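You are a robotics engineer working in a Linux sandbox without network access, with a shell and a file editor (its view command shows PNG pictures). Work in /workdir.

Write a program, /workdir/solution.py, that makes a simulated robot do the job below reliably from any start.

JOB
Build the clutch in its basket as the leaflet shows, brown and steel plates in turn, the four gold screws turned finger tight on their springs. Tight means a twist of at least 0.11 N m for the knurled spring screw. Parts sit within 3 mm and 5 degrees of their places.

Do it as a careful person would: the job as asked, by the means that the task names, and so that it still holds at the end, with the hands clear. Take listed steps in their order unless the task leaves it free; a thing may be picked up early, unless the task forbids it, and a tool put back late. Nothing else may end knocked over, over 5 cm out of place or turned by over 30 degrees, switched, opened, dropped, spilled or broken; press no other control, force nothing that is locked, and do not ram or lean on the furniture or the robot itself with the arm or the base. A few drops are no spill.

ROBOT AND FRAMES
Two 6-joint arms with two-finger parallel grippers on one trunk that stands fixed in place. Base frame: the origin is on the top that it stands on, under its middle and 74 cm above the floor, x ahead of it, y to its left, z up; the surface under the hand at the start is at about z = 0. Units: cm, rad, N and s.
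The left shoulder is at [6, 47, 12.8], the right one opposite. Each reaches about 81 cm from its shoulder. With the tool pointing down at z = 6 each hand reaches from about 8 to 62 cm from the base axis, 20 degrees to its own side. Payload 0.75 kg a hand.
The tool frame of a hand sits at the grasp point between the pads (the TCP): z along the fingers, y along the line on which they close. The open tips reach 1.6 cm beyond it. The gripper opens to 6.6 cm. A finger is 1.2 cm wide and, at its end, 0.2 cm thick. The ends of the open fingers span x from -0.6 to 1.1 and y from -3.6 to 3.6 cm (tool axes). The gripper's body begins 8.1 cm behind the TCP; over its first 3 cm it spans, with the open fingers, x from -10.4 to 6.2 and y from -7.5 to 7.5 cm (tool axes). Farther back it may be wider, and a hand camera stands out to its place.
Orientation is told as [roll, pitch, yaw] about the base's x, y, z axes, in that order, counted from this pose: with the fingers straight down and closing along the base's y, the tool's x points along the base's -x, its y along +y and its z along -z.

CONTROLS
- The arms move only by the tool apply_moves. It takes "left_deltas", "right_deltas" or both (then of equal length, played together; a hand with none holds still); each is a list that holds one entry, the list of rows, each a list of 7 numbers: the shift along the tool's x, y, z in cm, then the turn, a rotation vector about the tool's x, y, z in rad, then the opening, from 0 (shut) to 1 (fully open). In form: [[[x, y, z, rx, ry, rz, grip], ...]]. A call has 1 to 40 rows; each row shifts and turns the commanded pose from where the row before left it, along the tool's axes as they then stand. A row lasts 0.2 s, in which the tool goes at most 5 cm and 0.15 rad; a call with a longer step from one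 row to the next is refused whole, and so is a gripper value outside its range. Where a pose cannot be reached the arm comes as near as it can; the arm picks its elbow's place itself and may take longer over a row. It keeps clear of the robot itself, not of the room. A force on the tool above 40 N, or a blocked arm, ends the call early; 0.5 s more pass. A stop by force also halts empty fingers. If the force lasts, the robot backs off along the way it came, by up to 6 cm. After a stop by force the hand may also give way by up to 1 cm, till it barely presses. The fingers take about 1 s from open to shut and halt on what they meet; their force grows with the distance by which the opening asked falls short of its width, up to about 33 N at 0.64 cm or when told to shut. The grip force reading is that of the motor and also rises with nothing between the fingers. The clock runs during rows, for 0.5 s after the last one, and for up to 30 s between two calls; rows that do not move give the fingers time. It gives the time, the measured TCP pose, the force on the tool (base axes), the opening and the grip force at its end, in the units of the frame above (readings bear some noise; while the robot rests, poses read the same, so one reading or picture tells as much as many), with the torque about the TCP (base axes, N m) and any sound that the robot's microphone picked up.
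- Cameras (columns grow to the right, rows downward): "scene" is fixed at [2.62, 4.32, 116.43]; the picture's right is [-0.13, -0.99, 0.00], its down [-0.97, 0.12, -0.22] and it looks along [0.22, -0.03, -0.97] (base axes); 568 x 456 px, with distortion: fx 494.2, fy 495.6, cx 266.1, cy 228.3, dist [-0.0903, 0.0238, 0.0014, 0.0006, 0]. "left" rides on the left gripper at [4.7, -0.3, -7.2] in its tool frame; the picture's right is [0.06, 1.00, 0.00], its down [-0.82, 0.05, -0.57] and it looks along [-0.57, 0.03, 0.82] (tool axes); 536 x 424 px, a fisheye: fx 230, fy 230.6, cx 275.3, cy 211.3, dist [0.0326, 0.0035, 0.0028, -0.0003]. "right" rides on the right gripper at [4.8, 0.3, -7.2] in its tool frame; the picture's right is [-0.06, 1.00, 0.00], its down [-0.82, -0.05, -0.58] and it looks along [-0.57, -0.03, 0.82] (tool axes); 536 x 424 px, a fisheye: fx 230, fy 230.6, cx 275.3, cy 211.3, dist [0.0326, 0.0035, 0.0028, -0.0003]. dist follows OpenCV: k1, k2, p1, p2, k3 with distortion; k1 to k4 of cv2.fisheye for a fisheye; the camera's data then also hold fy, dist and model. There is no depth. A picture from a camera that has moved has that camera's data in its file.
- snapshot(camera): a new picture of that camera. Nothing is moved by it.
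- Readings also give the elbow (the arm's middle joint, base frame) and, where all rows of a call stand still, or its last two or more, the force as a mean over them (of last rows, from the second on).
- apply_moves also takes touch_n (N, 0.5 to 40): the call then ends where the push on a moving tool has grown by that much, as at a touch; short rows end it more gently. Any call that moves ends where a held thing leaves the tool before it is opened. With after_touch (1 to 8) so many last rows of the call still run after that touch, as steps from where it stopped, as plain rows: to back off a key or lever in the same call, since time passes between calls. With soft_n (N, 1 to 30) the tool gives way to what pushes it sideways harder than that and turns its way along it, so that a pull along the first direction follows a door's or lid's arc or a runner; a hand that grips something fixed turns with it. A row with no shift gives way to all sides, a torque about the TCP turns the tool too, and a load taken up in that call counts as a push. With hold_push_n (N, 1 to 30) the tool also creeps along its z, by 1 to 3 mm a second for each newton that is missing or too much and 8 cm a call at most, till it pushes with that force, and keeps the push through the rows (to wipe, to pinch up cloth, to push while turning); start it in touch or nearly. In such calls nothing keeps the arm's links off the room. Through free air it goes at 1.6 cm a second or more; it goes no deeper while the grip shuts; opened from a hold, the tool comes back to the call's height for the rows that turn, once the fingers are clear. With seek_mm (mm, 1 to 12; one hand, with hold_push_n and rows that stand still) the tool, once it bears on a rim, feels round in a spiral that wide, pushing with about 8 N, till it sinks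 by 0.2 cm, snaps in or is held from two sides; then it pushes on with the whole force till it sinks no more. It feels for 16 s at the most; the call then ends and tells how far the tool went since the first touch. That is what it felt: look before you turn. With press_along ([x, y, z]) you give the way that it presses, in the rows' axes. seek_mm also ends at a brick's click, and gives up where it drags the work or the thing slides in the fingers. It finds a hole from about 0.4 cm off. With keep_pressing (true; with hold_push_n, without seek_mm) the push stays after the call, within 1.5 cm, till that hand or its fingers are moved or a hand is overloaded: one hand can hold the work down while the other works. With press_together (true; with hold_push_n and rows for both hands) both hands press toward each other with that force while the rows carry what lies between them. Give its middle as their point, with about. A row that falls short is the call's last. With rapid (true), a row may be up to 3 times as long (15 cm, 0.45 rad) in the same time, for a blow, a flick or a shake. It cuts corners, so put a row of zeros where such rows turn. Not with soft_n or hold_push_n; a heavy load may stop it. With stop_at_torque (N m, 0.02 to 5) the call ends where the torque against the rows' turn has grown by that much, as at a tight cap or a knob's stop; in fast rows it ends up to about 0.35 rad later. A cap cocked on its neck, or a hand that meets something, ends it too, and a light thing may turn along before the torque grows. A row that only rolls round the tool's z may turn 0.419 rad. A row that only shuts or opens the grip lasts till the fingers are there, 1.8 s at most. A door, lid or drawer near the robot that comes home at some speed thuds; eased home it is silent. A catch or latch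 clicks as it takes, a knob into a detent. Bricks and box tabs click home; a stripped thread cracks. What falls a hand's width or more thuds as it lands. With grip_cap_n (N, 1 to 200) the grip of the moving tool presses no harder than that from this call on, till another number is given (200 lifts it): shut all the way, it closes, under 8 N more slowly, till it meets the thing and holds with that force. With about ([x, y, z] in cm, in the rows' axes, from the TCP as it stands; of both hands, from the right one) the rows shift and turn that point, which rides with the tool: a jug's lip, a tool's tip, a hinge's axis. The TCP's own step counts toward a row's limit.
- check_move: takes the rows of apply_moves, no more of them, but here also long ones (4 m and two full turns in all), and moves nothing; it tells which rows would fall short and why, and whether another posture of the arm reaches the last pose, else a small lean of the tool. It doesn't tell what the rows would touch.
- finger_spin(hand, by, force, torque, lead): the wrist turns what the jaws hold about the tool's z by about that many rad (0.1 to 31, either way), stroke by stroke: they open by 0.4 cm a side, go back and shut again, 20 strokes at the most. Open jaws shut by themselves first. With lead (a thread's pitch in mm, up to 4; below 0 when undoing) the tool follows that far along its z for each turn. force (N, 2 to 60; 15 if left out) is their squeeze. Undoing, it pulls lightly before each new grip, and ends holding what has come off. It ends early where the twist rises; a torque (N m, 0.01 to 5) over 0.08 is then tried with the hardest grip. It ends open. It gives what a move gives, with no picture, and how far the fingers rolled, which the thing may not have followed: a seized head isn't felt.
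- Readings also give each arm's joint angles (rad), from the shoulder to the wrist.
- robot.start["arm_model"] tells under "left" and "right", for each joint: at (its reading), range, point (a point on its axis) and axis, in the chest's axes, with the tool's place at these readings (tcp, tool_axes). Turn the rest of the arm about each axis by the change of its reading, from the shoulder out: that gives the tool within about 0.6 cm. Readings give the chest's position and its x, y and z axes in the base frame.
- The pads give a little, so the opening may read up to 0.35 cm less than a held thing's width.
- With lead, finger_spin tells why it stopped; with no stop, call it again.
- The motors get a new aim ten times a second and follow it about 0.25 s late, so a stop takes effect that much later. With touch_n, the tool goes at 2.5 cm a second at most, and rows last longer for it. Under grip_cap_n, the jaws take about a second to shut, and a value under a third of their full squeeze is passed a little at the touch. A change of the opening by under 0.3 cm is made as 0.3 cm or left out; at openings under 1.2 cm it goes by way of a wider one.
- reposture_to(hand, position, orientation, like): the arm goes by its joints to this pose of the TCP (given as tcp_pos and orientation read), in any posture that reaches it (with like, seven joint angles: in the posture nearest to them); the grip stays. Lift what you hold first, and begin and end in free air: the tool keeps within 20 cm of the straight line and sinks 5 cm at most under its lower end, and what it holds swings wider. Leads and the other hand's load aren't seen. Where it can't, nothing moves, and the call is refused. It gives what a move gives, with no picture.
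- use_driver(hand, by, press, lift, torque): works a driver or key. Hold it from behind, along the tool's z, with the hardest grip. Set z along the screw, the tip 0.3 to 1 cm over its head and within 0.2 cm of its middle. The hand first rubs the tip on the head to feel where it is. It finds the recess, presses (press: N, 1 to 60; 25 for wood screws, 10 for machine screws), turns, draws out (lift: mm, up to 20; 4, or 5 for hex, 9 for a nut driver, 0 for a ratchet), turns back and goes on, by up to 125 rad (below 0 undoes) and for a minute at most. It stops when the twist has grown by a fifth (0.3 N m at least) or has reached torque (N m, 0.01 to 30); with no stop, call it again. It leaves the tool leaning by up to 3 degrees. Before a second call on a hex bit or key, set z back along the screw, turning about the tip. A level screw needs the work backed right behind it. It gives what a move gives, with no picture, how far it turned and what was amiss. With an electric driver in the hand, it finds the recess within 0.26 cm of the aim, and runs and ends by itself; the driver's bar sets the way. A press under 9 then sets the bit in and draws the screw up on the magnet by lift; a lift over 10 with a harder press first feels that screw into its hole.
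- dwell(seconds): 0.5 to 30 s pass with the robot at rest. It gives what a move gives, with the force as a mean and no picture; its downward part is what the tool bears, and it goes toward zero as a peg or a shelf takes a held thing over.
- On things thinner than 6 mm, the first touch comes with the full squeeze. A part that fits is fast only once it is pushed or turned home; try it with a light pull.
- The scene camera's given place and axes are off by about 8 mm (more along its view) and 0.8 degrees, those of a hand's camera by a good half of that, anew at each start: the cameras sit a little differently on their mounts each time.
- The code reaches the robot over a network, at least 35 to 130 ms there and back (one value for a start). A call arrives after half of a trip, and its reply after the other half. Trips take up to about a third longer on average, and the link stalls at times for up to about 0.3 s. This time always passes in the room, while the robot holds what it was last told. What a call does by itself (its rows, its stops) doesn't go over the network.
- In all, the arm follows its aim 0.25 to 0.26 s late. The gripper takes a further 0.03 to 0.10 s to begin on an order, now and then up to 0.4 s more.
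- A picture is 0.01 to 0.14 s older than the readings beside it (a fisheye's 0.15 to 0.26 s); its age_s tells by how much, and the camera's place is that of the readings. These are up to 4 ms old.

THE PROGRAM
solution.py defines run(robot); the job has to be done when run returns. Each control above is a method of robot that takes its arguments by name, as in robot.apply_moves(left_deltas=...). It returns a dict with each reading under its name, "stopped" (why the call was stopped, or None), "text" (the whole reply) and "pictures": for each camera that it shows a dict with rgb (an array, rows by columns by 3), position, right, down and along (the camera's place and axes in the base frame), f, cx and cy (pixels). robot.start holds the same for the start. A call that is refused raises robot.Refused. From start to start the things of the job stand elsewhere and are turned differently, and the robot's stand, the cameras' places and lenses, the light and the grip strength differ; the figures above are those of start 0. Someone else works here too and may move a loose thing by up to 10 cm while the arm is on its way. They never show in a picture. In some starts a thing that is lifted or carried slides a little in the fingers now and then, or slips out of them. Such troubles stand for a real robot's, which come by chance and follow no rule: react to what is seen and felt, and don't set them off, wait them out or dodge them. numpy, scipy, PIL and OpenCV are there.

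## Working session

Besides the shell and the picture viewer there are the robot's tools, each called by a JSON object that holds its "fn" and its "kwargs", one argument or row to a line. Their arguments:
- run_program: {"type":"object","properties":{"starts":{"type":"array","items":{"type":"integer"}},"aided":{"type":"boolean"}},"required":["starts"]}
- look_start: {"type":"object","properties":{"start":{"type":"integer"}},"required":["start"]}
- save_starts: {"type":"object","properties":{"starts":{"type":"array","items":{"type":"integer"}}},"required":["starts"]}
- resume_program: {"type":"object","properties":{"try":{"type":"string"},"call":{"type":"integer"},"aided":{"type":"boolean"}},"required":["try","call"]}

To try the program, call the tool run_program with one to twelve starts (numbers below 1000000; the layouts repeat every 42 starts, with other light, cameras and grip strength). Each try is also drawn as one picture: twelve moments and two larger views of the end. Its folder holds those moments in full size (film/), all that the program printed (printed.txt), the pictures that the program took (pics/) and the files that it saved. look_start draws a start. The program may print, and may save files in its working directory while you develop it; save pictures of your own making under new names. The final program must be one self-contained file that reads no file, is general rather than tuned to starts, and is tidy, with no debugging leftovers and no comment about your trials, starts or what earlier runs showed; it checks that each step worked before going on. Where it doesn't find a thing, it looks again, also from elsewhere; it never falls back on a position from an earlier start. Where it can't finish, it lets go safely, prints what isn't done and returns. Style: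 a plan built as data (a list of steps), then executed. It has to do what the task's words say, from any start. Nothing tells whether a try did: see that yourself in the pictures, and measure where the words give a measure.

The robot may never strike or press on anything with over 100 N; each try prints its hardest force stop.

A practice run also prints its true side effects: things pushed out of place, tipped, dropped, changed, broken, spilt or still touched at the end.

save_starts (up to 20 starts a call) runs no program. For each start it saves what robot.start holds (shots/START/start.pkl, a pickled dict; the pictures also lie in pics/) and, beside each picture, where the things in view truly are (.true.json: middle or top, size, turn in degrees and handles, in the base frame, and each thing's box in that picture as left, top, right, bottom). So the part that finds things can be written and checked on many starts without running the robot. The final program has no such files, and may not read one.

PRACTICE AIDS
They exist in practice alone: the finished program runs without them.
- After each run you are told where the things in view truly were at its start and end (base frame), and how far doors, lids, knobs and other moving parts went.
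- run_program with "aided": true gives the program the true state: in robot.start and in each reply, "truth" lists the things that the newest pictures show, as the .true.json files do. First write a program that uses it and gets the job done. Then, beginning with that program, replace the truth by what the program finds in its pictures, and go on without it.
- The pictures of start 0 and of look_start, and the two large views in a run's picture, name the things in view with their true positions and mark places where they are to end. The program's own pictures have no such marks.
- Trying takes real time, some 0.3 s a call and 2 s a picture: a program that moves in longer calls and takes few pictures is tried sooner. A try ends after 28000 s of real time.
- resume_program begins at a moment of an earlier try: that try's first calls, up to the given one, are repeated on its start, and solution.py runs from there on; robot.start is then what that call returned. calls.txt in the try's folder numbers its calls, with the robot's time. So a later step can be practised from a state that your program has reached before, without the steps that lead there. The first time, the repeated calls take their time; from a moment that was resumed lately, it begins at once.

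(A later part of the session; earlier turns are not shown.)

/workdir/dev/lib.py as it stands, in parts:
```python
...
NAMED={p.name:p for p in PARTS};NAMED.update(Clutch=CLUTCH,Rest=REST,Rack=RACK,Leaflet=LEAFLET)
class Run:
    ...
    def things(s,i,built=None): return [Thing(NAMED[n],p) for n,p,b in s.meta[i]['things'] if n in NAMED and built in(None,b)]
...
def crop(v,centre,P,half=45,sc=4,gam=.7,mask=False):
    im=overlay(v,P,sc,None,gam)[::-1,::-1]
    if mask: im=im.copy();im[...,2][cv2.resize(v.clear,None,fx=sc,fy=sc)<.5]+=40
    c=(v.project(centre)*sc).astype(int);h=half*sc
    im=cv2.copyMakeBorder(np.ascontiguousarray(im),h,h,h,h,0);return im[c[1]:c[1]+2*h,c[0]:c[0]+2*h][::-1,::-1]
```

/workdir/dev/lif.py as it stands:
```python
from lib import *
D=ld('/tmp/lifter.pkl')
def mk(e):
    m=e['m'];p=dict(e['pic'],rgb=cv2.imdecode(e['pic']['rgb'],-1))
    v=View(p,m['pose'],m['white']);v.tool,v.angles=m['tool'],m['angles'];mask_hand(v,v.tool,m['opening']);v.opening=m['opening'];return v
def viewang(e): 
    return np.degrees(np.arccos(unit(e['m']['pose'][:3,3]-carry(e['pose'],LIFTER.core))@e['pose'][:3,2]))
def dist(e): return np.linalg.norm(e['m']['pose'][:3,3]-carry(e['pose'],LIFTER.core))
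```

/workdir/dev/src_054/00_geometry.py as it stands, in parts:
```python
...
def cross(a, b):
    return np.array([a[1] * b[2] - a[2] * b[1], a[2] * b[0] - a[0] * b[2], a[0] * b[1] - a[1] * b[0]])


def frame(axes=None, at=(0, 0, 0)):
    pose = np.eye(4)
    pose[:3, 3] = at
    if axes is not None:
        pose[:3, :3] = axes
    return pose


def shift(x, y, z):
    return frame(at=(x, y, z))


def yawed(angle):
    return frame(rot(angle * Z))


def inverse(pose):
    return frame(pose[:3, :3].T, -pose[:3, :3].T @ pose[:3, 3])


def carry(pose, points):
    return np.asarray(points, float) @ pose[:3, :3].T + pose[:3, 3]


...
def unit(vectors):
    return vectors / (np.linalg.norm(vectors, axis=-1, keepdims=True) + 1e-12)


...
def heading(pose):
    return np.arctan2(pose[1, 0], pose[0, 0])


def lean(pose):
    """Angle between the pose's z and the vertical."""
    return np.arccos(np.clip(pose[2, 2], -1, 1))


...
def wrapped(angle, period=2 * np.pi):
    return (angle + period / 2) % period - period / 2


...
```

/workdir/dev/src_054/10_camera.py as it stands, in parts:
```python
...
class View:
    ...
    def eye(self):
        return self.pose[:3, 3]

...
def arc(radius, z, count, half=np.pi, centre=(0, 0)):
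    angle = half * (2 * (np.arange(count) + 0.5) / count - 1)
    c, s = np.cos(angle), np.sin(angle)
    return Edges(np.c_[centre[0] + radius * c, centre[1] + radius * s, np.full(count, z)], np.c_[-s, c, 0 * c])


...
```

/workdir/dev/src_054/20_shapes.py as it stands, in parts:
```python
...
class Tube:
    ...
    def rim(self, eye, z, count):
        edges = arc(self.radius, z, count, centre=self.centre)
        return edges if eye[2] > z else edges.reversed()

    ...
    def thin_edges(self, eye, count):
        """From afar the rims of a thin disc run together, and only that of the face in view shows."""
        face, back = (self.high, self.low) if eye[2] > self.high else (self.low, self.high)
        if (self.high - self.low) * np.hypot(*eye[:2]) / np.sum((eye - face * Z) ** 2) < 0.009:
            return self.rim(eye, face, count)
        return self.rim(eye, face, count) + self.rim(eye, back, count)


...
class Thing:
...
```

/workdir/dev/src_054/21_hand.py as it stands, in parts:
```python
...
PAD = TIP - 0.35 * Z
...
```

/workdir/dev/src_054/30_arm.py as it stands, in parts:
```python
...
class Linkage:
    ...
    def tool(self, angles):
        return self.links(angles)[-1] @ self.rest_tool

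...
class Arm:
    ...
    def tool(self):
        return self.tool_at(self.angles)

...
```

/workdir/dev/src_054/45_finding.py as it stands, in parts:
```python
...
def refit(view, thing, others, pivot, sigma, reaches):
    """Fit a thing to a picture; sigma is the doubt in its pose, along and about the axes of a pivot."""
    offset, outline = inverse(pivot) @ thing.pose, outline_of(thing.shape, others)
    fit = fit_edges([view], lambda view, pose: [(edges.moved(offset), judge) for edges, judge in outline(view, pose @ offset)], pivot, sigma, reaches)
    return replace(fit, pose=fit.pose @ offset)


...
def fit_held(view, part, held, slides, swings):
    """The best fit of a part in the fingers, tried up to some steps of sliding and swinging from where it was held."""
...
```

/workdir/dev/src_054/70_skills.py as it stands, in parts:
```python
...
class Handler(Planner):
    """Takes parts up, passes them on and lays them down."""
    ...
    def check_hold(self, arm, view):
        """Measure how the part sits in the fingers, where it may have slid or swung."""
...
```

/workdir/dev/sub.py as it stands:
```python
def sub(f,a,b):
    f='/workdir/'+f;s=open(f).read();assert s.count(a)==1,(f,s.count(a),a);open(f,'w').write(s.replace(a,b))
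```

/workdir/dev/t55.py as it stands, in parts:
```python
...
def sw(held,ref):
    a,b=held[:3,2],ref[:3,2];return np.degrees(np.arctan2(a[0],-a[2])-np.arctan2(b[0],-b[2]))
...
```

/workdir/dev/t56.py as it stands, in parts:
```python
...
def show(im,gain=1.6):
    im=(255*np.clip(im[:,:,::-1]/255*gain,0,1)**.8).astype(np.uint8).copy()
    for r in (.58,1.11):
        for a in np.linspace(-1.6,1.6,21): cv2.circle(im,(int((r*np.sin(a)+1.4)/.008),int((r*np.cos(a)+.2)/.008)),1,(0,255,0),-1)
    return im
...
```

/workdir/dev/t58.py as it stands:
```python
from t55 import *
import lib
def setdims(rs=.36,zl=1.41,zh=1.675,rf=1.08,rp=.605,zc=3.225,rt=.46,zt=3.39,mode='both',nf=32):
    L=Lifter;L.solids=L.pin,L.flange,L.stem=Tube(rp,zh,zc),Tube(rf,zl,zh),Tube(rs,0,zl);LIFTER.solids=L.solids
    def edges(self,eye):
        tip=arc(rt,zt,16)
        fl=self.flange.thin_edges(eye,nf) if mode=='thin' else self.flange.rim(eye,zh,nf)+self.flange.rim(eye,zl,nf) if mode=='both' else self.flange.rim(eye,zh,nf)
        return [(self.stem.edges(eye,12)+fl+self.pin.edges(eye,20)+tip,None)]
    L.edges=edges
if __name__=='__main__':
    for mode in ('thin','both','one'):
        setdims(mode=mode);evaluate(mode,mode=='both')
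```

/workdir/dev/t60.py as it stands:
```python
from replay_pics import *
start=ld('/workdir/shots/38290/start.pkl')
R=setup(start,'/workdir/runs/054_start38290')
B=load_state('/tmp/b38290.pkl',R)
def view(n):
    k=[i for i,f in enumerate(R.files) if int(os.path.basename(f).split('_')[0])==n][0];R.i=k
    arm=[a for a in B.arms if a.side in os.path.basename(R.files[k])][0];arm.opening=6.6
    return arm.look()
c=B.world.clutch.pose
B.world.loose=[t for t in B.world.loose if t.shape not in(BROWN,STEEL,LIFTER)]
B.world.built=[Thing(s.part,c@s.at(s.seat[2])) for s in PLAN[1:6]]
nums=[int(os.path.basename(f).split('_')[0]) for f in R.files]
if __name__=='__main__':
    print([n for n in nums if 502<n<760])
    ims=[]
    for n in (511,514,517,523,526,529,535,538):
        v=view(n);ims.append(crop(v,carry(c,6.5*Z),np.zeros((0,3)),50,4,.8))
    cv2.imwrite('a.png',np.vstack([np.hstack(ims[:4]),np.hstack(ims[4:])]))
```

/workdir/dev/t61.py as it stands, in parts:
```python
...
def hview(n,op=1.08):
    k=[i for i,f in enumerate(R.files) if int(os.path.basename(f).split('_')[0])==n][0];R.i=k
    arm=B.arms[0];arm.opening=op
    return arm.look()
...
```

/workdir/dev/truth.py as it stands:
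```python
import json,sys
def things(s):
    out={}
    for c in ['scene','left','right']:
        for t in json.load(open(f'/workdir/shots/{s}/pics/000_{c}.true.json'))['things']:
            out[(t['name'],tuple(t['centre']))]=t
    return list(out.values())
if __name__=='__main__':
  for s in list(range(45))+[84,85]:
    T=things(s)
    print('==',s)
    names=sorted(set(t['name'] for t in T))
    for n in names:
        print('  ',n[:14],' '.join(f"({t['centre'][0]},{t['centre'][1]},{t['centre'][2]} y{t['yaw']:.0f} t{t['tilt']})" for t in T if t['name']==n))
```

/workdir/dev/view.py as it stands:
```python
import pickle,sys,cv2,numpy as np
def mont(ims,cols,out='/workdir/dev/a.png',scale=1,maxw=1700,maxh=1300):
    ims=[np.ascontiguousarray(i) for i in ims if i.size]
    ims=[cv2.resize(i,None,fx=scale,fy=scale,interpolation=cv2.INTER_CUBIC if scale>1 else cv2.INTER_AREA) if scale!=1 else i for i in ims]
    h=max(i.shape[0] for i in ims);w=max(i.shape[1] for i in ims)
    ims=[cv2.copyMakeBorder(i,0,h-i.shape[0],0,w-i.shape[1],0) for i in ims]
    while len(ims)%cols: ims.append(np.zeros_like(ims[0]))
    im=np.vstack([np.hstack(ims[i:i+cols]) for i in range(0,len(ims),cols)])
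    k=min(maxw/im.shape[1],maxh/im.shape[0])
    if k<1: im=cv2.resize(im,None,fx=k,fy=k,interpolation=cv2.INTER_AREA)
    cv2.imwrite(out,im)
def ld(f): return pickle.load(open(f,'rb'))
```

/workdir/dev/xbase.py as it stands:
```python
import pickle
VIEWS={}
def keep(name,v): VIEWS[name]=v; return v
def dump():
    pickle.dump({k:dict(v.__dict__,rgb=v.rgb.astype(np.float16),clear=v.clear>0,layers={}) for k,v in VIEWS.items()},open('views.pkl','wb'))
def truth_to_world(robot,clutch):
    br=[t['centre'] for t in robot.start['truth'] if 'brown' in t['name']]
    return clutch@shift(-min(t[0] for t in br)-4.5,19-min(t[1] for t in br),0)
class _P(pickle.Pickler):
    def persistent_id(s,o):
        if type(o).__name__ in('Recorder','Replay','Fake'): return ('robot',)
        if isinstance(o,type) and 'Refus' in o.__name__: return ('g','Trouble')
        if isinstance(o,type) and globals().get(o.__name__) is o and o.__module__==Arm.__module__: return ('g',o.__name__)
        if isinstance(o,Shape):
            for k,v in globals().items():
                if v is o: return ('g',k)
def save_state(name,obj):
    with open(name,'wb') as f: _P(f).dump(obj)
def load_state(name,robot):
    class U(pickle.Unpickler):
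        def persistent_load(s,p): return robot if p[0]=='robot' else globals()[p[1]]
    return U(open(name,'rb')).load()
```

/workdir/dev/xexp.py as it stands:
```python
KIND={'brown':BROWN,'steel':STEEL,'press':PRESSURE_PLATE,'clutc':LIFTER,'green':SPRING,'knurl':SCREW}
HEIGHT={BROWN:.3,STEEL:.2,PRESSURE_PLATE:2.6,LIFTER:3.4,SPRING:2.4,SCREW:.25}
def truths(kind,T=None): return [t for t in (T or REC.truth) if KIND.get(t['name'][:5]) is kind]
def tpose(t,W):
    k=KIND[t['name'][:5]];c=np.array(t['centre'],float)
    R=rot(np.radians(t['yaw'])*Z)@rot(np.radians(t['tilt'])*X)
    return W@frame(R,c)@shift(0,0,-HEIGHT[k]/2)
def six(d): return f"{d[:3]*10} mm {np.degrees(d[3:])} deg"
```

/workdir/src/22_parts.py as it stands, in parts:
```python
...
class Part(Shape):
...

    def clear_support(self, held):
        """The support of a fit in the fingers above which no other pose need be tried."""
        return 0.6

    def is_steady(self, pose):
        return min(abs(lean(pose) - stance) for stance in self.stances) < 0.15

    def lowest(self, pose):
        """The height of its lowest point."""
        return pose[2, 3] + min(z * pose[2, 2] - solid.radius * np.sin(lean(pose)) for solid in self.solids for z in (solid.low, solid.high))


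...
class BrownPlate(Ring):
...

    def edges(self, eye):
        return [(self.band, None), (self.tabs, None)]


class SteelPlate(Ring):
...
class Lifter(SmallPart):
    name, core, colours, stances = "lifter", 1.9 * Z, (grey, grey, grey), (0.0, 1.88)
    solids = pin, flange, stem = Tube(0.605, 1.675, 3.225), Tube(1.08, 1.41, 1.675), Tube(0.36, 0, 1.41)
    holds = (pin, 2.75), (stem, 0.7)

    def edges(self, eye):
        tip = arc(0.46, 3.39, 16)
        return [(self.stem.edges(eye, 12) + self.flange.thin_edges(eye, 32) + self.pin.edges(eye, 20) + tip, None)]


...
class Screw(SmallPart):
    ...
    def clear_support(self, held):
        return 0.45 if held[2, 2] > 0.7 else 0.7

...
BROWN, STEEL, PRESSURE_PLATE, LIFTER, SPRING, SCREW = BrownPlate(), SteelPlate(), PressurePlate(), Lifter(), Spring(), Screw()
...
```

View /workdir/dev/a.png

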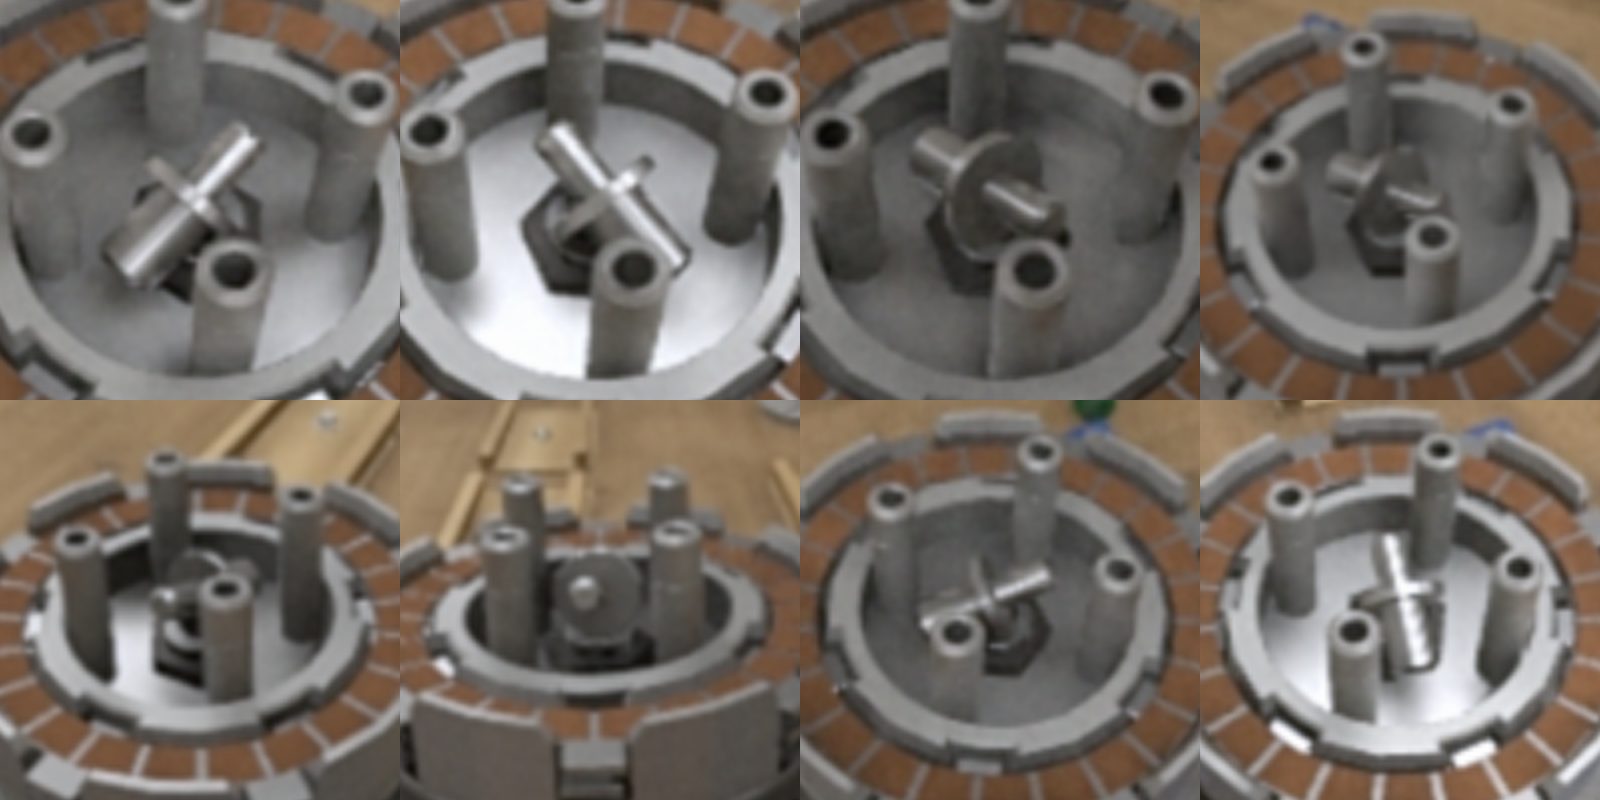

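```bash
cd /workdir/dev; sed -i 's/B.arms\[0\]/B.arms[1]/g' t61.py; python t61.py
```

```text
[363, 369, 379, 381, 389, 397, 402, 405, 411, 416, 419, 422, 427, 435, 438, 446, 455, 462, 469, 476, 484, 491, 502]
left
369 sup 0.42 n101 swing -17.7 slope 0.30 [0. 0. 0.] [0. 0.]
379 sup 0.91 n100 swing -19.8 slope 0.34 [0. 0. 0.] [0. 0.]
381 sup 0.82 n100 swing -19.7 slope 0.34 [-2.6 -2.3 57.1] [-0.3  0.2]
389 sup 0.74 n99 swing -17.4 slope 0.27 [-0.1  1.   5.1] [2.  1.2]
397 sup 0.82 n103 swing -20.5 slope 0.27 [-3.3  2.7  6.9] [1.8 4.8]
402 sup 0.60 n101 swing -19.5 slope 0.27 [  1.1  -1.7 -10.8] [1.2 4.3]
405 sup 0.61 n103 swing -24.8 slope 0.26 [ 1.6 -0.9  8.3] [4.2 9.2]
411 sup 0.72 n102 swing -27.9 slope 0.16 [-5.9  4.7  4. ] [ 6.2 18.7]
416 sup 0.64 n107 swing -44.6 slope 0.15 [-15.7   9.9  -2.9] [13.7 34.7]
419 sup 0.77 n107 swing -45.0 slope 0.15 [-17.   11.   16.6] [13.  35.6]
422 sup 0.75 n106 swing -45.0 slope 0.24 [-11.6  10.    9.2] [ 9.4 31.3]
427 sup 0.74 n106 swing -41.6 slope 0.11 [-12.8  10.1  16. ] [12.6 44. ]
435 sup 0.76 n106 swing -44.8 slope 0.13 [-13.6  11.5  17.3] [15.  49.7]
438 sup 0.77 n105 swing -40.0 slope 0.12 [-13.5  11.5   5.8] [14.8 43.8]
446 sup 0.77 n106 swing -40.7 slope 0.49 [-14.4 -17.   78.4] [-29.9  62.7]
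455 sup 0.67 n106 swing -42.3 slope 0.54 [-13.6 -15.   25.9] [-31.2  67. ]
462 sup 0.75 n106 swing -43.2 slope 0.46 [-13.  -15.6  24. ] [-30.8  63.9]
469 sup 0.76 n105 swing -43.2 slope 0.48 [-13.6 -14.9  24.9] [-31.6  64.8]
476 sup 0.71 n105 swing -42.8 slope 0.44 [-13.3 -15.   24.1] [-30.9  61.7]
484 sup 0.76 n106 swing -42.3 slope 0.60 [-12.7 -16.7  29.3] [-34.4  69.9]
491 sup 0.73 n105 swing -41.3 slope 0.62 [-13.2 -15.7  31.2] [-34.9  69.6]
502 sup 0.70 n105 swing -40.3 slope 0.50 [-13.2 -14.3  13.1] [-30.7  63.4]
```

View /workdir/dev/a.png

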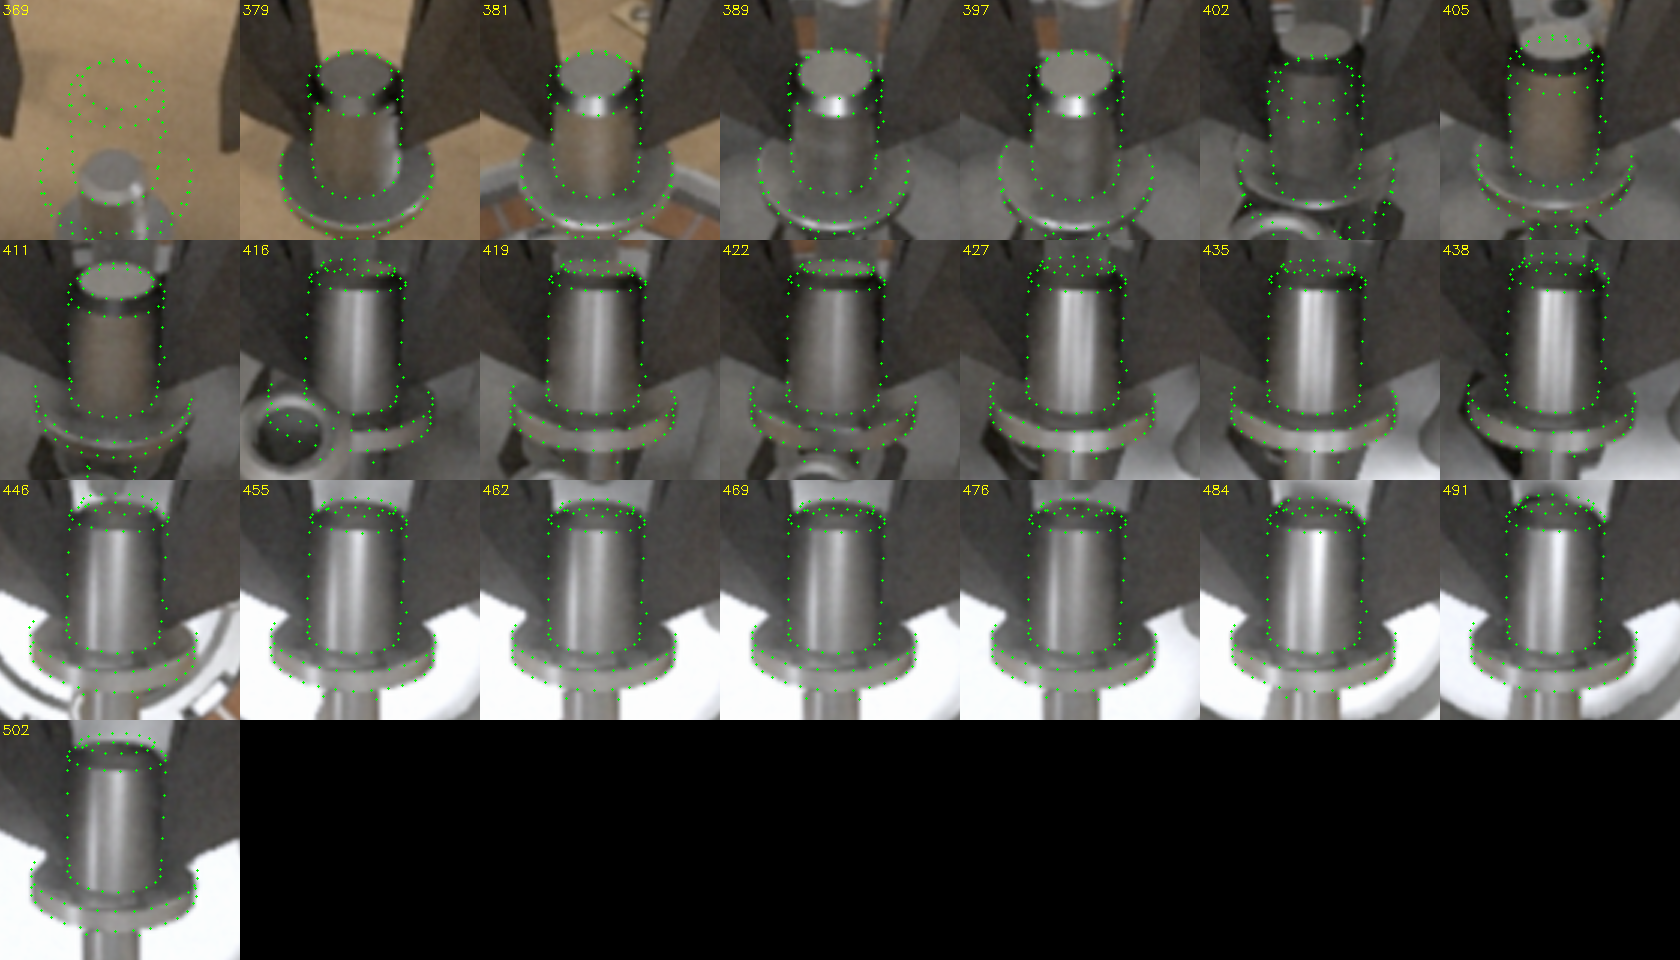

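```bash
cd /workdir/dev; cat > t62.py <<'E'
from lif import *
from itertools import groupby
import sys
SEQ=[]
for run,g in groupby(D,key=lambda e:e['run']):
    seq=[]
    for e in g:
        if not e['held'] or (seq and e['m']['side']!=seq[-1]['m']['side']):
            if seq: SEQ.append(seq)
            seq=[]
        if e['held']: seq.append(e)
    if seq: SEQ.append(seq)
class A: pass
def evaluate(name,verbose=False,seqs=None):
    err=[];sup=[];tips=[];nt=0
    for s in seqs or SEQ:
        arm=A();arm.load=Thing(LIFTER,np.eye(4));arm.held=arm.grasped=s[0]['m']['held'];out=[];bad=False
        for e in s:
            v=mk(e);arm.tool=e['m']['tool'];arm.opening=e['m']['opening']
            try: Handler.check_hold(None,arm,v)
            except Trouble: out.append('X');nt+=1;continue
            pose=arm.tool@arm.held
            f=refit(v,Thing(LIFTER,pose),[],arm.tool@frame(at=PAD),[.001]*6,(1.5,))
            t=e['truth'][1]['tilt'] if e['truth'] else np.nan
            d=np.degrees(lean(pose))-t
            if t>100 and e is s[0]: continue
            if abs(d)<60: err.append(d);sup.append(f.support)
            bad|=abs(d)>3.5
            out.append(f"{np.degrees(lean(pose)):.0f}/{t}({f.support*100:.0f})")
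            if 'clutch' in e['m'] and e is s[-1]:
                c=e['m']['clutch'];z=(inverse(c)@pose)[2,3];x=unit(arm.tool[:3,0]*[1,1,0])
                if z<5.4: p=carry(pose,(5.67-z)*Z)-carry(c,5.67*Z);tips.append([p@x*10,p@np.cross(Z,x)*10])
        if verbose and bad: print(s[0]['run'],s[0]['i'],' '.join(out),flush=True)
    err=np.array(err);sup=np.array(sup);tips=np.array(tips)
    print(name,len(err),'trouble',nt,'|err|>3.5: %d >8: %d'%((np.abs(err)>3.5).sum(),(np.abs(err)>8).sum()),'rms %.2f'%np.sqrt(np.mean(np.minimum(err**2,16))),'sup pct',np.percentile(sup,[2,10,25,50,90]).round(2),'tip',np.median(tips,0).round(2),tips.std(0).round(2),flush=True)
if __name__=='__main__':
    th=float(sys.argv[1])
    Lifter.clear_support=lambda s,h:th
    evaluate(f'clear {th}',True)
E
(python t62.py 0.6 > /tmp/o1.txt & python t62.py 0.78 > /tmp/o2.txt; wait); cat /tmp/o1.txt /tmp/o2.txt
```

```text
034_start26 120 0/0(91) 0/1(89) 3/2(84) 6/5(86) 3/13(67) 3/13(76) 4/5(78) 6/5(81) 1/0(82) 1/0(71) 2/1(87) 2/1(84) 2/1(85) 2/1(84) 2/1(82) 2/1(88) 2/1(85) 1/2(76)
035_start36 87 1/1(81) 3/2(82) 2/1(86) 2/3(82) 5/3(78) 2/3(85) 2/3(83) 2/3(82) 5/11(66) 10/11(79) 14/13(79) 5/4(79) 1/2(76)
037_start1224 89 1/1(73) 1/1(67) 1/5(67) 1/5(64) 1/6(67) 1/5(67) 2/6(63) 2/1(75) 4/2(64)
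037_start1740 106 1/1(79) 2/3(71) 0/1(74) 3/4(73) 3/4(74) 4/4(79) 2/2(72) 5/6(79) 6/6(75) 5/6(74) 4/5(74) 5/5(74) 5/5(82) 5/5(73) 4/5(80) 4/5(74) 3/4(74) 5/5(76) 4/5(73) 1/3(83) 4/6(77) 6/6(78) 1/3(75) 17/21(70) 16/16(87) 18/17(75) 18/18(73) 16/17(71) 16/17(70) 18/17(77) 17/16(71) 9/10(74) 8/10(76) 7/7(84) 1/3(75) 1/2(83) 2/1(74)
048_start32372 92 1/1(77) 1/1(80) 1/0(80) 1/1(72) 2/1(79) 2/1(74) 2/2(76) 2/2(82) 4/0(62)
clear 0.6 556 trouble 0 |err|>3.5: 10 >8: 2 rms 0.96 sup pct [0.65 0.71 0.75 0.79 0.86] tip [-0.89  0.11] [0.78 0.39]
037_start1224 89 1/1(73) 1/1(67) 1/5(67) 1/5(64) 1/6(67) 1/5(67) 2/6(63) 2/1(75) 4/2(64)
037_start1740 106 1/1(79) 2/3(71) 0/1(74) 3/4(73) 3/4(74) 4/4(79) 2/2(72) 5/6(79) 6/6(75) 5/6(74) 4/5(74) 5/5(74) 5/5(82) 5/5(73) 4/5(80) 4/5(74) 3/4(74) 5/5(76) 4/5(73) 1/3(83) 4/6(77) 6/6(78) 1/3(75) 17/21(70) 16/16(87) 18/17(75) 18/18(73) 16/17(71) 16/17(70) 18/17(77) 17/16(71) 9/10(74) 8/10(76) 7/7(84) 1/3(75) 1/2(83) 2/1(74)
037_start996 94 73/63(68)
048_start32372 92 1/1(77) 1/1(80) 1/0(80) 1/1(72) 2/1(79) 2/1(74) 2/2(76) 2/2(82) 4/0(62)
clear 0.78 556 trouble 0 |err|>3.5: 8 >8: 1 rms 0.94 sup pct [0.65 0.71 0.75 0.79 0.86] tip [-0.84  0.11] [0.78 0.39]
```

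```bash
cd /workdir/dev; cat > t63.py <<'E'
from t62 import *
Lifter.clear_support=lambda s,h:.78
def bias(name,n=1):
    E=[]
    for s in SEQ[::n]:
        arm=A();arm.load=Thing(LIFTER,np.eye(4));arm.held=arm.grasped=s[0]['m']['held']
        if not any('clutch' in e['m'] for e in s): continue
        cw=[p for n_,p,_ in s[-1]['m']['things'] if n_=='Clutch'][0]
        rows=[]
        for e in s[:5]:
            v=mk(e);arm.tool=e['m']['tool'];arm.opening=e['m']['opening']
            try: Handler.check_hold(None,arm,v)
            except Trouble: continue
            pose=arm.tool@arm.held
            if 'clutch' in e['m'] and e['truth']:
                c=e['m']['clutch'];est=carry(inverse(c)@pose,1.7*Z);tr=carry(inverse(cw),e['truth'][0])
                if est[2]>9: continue
                d=c[:3,:3]@(est-tr);x=unit(arm.tool[:3,0]*[1,1,0]);rows.append([d@x,d@np.cross(Z,x),d[2]])
        if rows: E.append(np.mean(rows,0)*10)
    E=np.array(E);print(name,len(E),np.median(E,0).round(2),E.std(0).round(2),flush=True);return E
if __name__=='__main__':
    bias('new')
    from t58 import setdims
    for k in (.985,):
        setdims(*(k*np.array([.36,1.41,1.675,1.08,.605,3.225,.46,3.39])),mode='thin');bias(k)
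E
time python t63.py
```

```text
new 67 [-0.84  0.09 -0.27] [0.52 0.2  0.62]
0.985 67 [-0.4   0.09  0.99] [0.55 0.2  0.65]
real	4m10.832s
user	4m4.389s
sys	0m1.915s
```

```bash
cd /workdir/dev; cat > t64.py <<'E'
from lib import *
import os,collections
from truth import things
E=collections.defaultdict(list)
for p in sorted(glob.glob('/workdir/runs/0[34]*/meta.pkl')):
    d=os.path.dirname(p)
    if int(os.path.basename(d)[:3])<34: continue
    meta=ld(p)
    if not meta or not meta[-1]['things'] or not meta[-1]['truth']: continue
    s=int(d.split('start')[1].split('_')[0])%42;br=[t['centre'] for t in things(s) if 'brown' in t['name']]
    cw=[p for n,p,_ in meta[-1]['things'] if n=='Clutch'][0];c=cw@yawed(wrapped(heading(cw),np.pi/2)-heading(cw));W=c@shift(-min(t[0] for t in br)-4.5,19-min(t[1] for t in br),0)
    for m,n in zip(meta,meta[1:]):
        if m['load'] and 'clutch' in m and n['load']==m['load'] and n['side']==m['side'] and m['truth']:
            part=NAMED[m['load']];pose=m['tool']@n['held'];c=m['clutch']
            est=carry(inverse(c)@pose,HEIGHT[part]/2*Z)
            T=[carry(inverse(cw)@W,t['centre']) for t in truths(part,m['truth'])]
            if not T: continue
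            tr=min(T,key=lambda t:np.linalg.norm(t-est))
            dd=c[:3,:3]@(est-tr);x=unit(m['tool'][:3,0]*[1,1,0])
            if np.linalg.norm(dd)<.6 and part.lowest(inverse(c)@pose)<10.3: E[part.name].append([dd@x,dd@np.cross(Z,x),dd[2]])
for k,e in E.items(): e=np.array(e)*10;print(k,len(e),np.median(e,0).round(2),(1.48*np.median(np.abs(e-np.median(e,0)),0)).round(2))
E
time python t64.py
```

```text
brown plate 304 [-0.19  0.13  0.36] [0.35 0.43 0.45]
steel plate 272 [-0.37  0.01 -0.42] [0.43 0.43 0.38]
lifter 301 [-1.35  0.11  0.26] [0.81 0.36 0.89]
pressure plate 210 [-0.67  0.05  0.76] [0.39 0.46 0.35]
spring 572 [-0.33  0.02  0.26] [0.75 0.31 1.09]
screw 847 [-0.34  0.06  0.8 ] [0.56 0.33 0.57]
real	0m4.940s
user	0m4.244s
sys	0m0.298s
```

```bash
cd /workdir/dev; cat > t65.py <<'E'
import t55
from t55 import *
from t58 import setdims
Lifter.clear_support=lambda s,h:.3
def both(name):
    E=[];S=[];SUP=[]
    for s in SEQ:
        arm=A();arm.load=Thing(LIFTER,np.eye(4));arm.held=arm.grasped=s[0]['m']['held'];ref=inverse(s[0]['m']['tool'])
        cw=[p for n_,p,_ in s[-1]['m']['things'] if n_=='Clutch'][0]
        for e in s[:5]:
            v=e['v'];arm.tool=e['m']['tool'];arm.opening=e['m']['opening']
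            try: Handler.check_hold(None,arm,v)
            except Trouble: continue
            pose=arm.tool@arm.held
            if 'clutch' in e['m'] and e['truth']:
                c=e['m']['clutch'];est=carry(inverse(c)@pose,1.7*Z);tr=carry(inverse(cw),e['truth'][0])
                if est[2]>9: continue
                d=c[:3,:3]@(est-tr);x=unit(arm.tool[:3,0]*[1,1,0]);w=sw(arm.held,ref)
                E.append([d@x*10,d[2]*10,w,d@x*10-w*np.pi/180*17])
                SUP.append(refit(v,Thing(LIFTER,pose),[],arm.tool@frame(at=PAD),[.001]*6,(1.5,)).support)
    E=np.array(E);print(name,len(E),'x z swing tipx',np.median(E,0).round(2),E.std(0).round(2),'sup %.3f'%np.mean(SUP),'|tip|>1.5: %.2f'%np.mean(np.abs(E[:,3])>1.5),flush=True)
b=np.array([.36,1.41,1.675,1.08,.605,3.225,.46,3.39])
V={'b':b,'r.985':b*[.985,1,1,.985,.985,1,.985,1],'all.99':b*.99,'zh+':b+[0,.02,.02,-.01,-.008,0,-.006,0],'zh++':b+[0,.04,.04,-.015,-.01,0,-.008,0],'zh-':b+[0,-.02,-.02,-.015,-.01,0,-.008,0]}
mode=sys.argv[1]
for k,x in V.items(): setdims(*x,mode=mode);both(mode+' '+k)
E
(python t65.py thin > /tmp/o1.txt & python t65.py one > /tmp/o2.txt; wait); cat /tmp/o1.txt /tmp/o2.txt
```

```text
thin b 147 x z swing tipx [-0.79 -0.12 -0.45 -0.71] [0.62 0.72 1.04 0.83] sup 0.793 |tip|>1.5: 0.14
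thin r.985 147 x z swing tipx [-0.44  0.63 -0.19 -0.4 ] [0.64 0.71 1.06 0.83] sup 0.788 |tip|>1.5: 0.08
thin all.99 147 x z swing tipx [-0.52  0.67 -0.61 -0.36] [0.62 0.72 1.07 0.81] sup 0.790 |tip|>1.5: 0.09
thin zh+ 147 x z swing tipx [-0.42  0.51 -0.52 -0.26] [0.64 0.76 1.06 0.8 ] sup 0.787 |tip|>1.5: 0.06
thin zh++ 147 x z swing tipx [-0.2   0.71 -0.8   0.04] [0.67 0.73 1.15 0.89] sup 0.787 |tip|>1.5: 0.11
thin zh- 147 x z swing tipx [-0.47  0.65  0.1  -0.51] [0.61 0.72 1.12 0.78] sup 0.789 |tip|>1.5: 0.07
one b 147 x z swing tipx [-0.94 -0.12 -0.01 -1.  ] [0.5  0.6  0.81 0.66] sup 0.809 |tip|>1.5: 0.16
one r.985 147 x z swing tipx [-0.56  0.57  0.11 -0.65] [0.54 0.64 0.79 0.67] sup 0.806 |tip|>1.5: 0.09
one all.99 147 x z swing tipx [-0.65  0.64 -0.23 -0.58] [0.53 0.67 0.74 0.65] sup 0.806 |tip|>1.5: 0.05
one zh+ 147 x z swing tipx [-0.56  0.45 -0.16 -0.53] [0.6  0.67 0.75 0.71] sup 0.803 |tip|>1.5: 0.08
one zh++ 147 x z swing tipx [-0.3   0.74 -0.32 -0.21] [0.5  0.65 0.9  0.66] sup 0.801 |tip|>1.5: 0.03
one zh- 147 x z swing tipx [-0.65  0.6   0.58 -0.85] [0.61 0.67 0.75 0.72] sup 0.806 |tip|>1.5: 0.11
```

```bash
cd /workdir; cat > dev/e.py <<'E'
from sub import sub
sub('src/22_parts.py',"Tube(0.605, 1.675, 3.225), Tube(1.08, 1.41, 1.675), Tube(0.36, 0, 1.41)","Tube(0.595, 1.71, 3.225), Tube(1.07, 1.44, 1.71), Tube(0.36, 0, 1.44)")
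sub('src/22_parts.py',"""    def edges(self, eye):
        tip = arc(0.46, 3.39, 16)
        return [(self.stem.edges(eye, 12) + self.flange.thin_edges(eye, 32) + self.pin.edges(eye, 20) + tip, None)]
""","""    def clear_support(self, held):
        return 0.78

    def edges(self, eye):
        \"\"\"From above, the flange's side mirrors what lies behind it, so that its lower rim does not show.\"\"\"
        flange = self.flange.rim(eye, self.flange.high, 32) if unit(eye)[2] > 0.8 else self.flange.thin_edges(eye, 32)
        return [(self.stem.edges(eye, 12) + flange + self.pin.edges(eye, 20) + arc(0.452, 3.39, 16), None)]
""")
E
python dev/e.py; cd dev; (python t62.py 0.78 > /tmp/o1.txt &  python t61.py > /tmp/o2.txt; wait); cat /tmp/o1.txt /tmp/o2.txt
```

```text
034_start28 86 1/0(76) 3/2(77) 14/9(69) 1/1(75) 1/1(75) 0/1(80) 1/2(75) 3/1(76) 1/1(77)
037_start1331 109 56/61(61)
037_start808 114 61/62(81) 2/2(80) 4/4(77) 7/2(67) 6/2(67) 11/5(67) 4/5(71) 1/2(65) 2/1(74)
037_start996 94 87/63(73)
048_start32372 92 1/1(83) 1/1(83) 1/0(79) 1/1(72) 1/1(81) 2/1(80) 1/2(75) 1/2(75) 5/0(70)
048_start32668 97 1/0(88) 2/2(87) 2/2(81) 4/3(70) 2/3(77) 3/3(84) 10/4(80)
clear 0.78 556 trouble 0 |err|>3.5: 8 >8: 1 rms 0.94 sup pct [0.67 0.72 0.77 0.81 0.88] tip [-0.4   0.03] [0.99 0.32]
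[363, 369, 379, 381, 389, 397, 402, 405, 411, 416, 419, 422, 427, 435, 438, 446, 455, 462, 469, 476, 484, 491, 502]
left
369 the lifter is not to be seen in the fingers
379 sup 0.92 n85 swing -19.3 slope 0.34 [0. 0. 0.] [0. 0.]
381 sup 0.79 n85 swing -19.2 slope 0.34 [-2.9 -1.9 57.7] [-0.3 -0.3]
389 sup 0.80 n84 swing -18.9 slope 0.27 [-2.5  1.8  6.4] [1.  3.3]
397 sup 0.77 n84 swing -18.9 slope 0.27 [-2.7  1.9  6.9] [0.8 3.4]
402 sup 0.73 n102 swing -30.0 slope 0.27 [-1.7  1.2 -5.3] [ 5.5 14.2]
405 sup 0.78 n103 swing -28.7 slope 0.26 [-1.3  1.4 12.6] [ 5.3 13. ]
411 sup 0.83 n103 swing -29.9 slope 0.16 [-8.1  6.   5.9] [ 5.9 20.9]
416 sup 0.65 n107 swing -46.5 slope 0.15 [-17.2  10.8  -1.4] [13.7 36.8]
419 sup 0.78 n106 swing -46.3 slope 0.15 [-18.1  12.   17.9] [13.5 36.9]
422 sup 0.75 n107 swing -45.6 slope 0.24 [-12.4  10.9  10.3] [ 9.9 31.8]
427 sup 0.75 n106 swing -45.7 slope 0.11 [-14.4  11.4  18. ] [13.6 48.2]
435 sup 0.81 n107 swing -46.1 slope 0.13 [-14.5  12.1  18.9] [15.1 51.2]
438 sup 0.75 n107 swing -46.2 slope 0.12 [-15.5  12.9   7.2] [16.  50.2]
446 sup 0.77 n106 swing -41.1 slope 0.49 [-14.6 -17.2  79.1] [-30.4  62.9]
455 sup 0.73 n106 swing -43.4 slope 0.54 [-13.9 -15.3  27. ] [-31.9  68.1]
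462 sup 0.74 n106 swing -45.4 slope 0.46 [-13.6 -16.   25.9] [-31.5  66. ]
469 sup 0.79 n107 swing -46.6 slope 0.48 [-14.3 -15.4  27.3] [-32.8  68.1]
476 sup 0.72 n105 swing -39.5 slope 0.44 [-12.7 -14.5  25.8] [-29.7  58.6]
484 sup 0.75 n105 swing -39.4 slope 0.60 [-12.1 -16.   31.1] [-33.2  67.2]
491 sup 0.77 n106 swing -45.9 slope 0.62 [-14.  -16.3  33.1] [-36.6  73.8]
502 sup 0.72 n107 swing -45.8 slope 0.50 [-14.3 -15.3  14.5] [-33.   68.4]
```

```bash
cd /workdir/dev; cat > t66.py <<'E'
from t62 import *
ims=[]
for run,i0,ks in (('037_start808',114,(2,3,4,5)),('048_start32668',97,(5,6)),('034_start28',86,(2,)),('048_start32372',92,(8,)),('037_start996',94,(0,)),('037_start1331',109,(0,))):
    s=[s for s in SEQ if s[0]['run']==run and s[0]['i']==i0][0]
    arm=A();arm.load=Thing(LIFTER,np.eye(4));arm.held=arm.grasped=s[0]['m']['held']
    for k,e in enumerate(s[:max(ks)+1]):
        v=mk(e);arm.tool=e['m']['tool'];arm.opening=e['m']['opening'];n=fit_held(v,LIFTER,arm.grasped,1,1)
        Handler.check_hold(None,arm,v);pose=arm.tool@arm.held
        if k in ks:
            c=carry(pose,LIFTER.core);im=np.vstack([crop(v,c,np.zeros((0,3)),42,4,.7),crop(v,c,[pts(v,LIFTER,pose)],42,4,.7)]).copy()
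            cv2.putText(im,f"{run} {k} {np.degrees(lean(pose)):.0f}/{e['truth'][1]['tilt']} narrow {np.degrees(lean(n.pose)):.0f} {n.support:.2f}",(2,14),0,.45,(0,255,255),1);ims.append(im)
cv2.imwrite('a.png',np.vstack([np.hstack(ims[k:k+5]) for k in range(0,len(ims),5)]))
E
python t66.py
```

```text
(no output)
```

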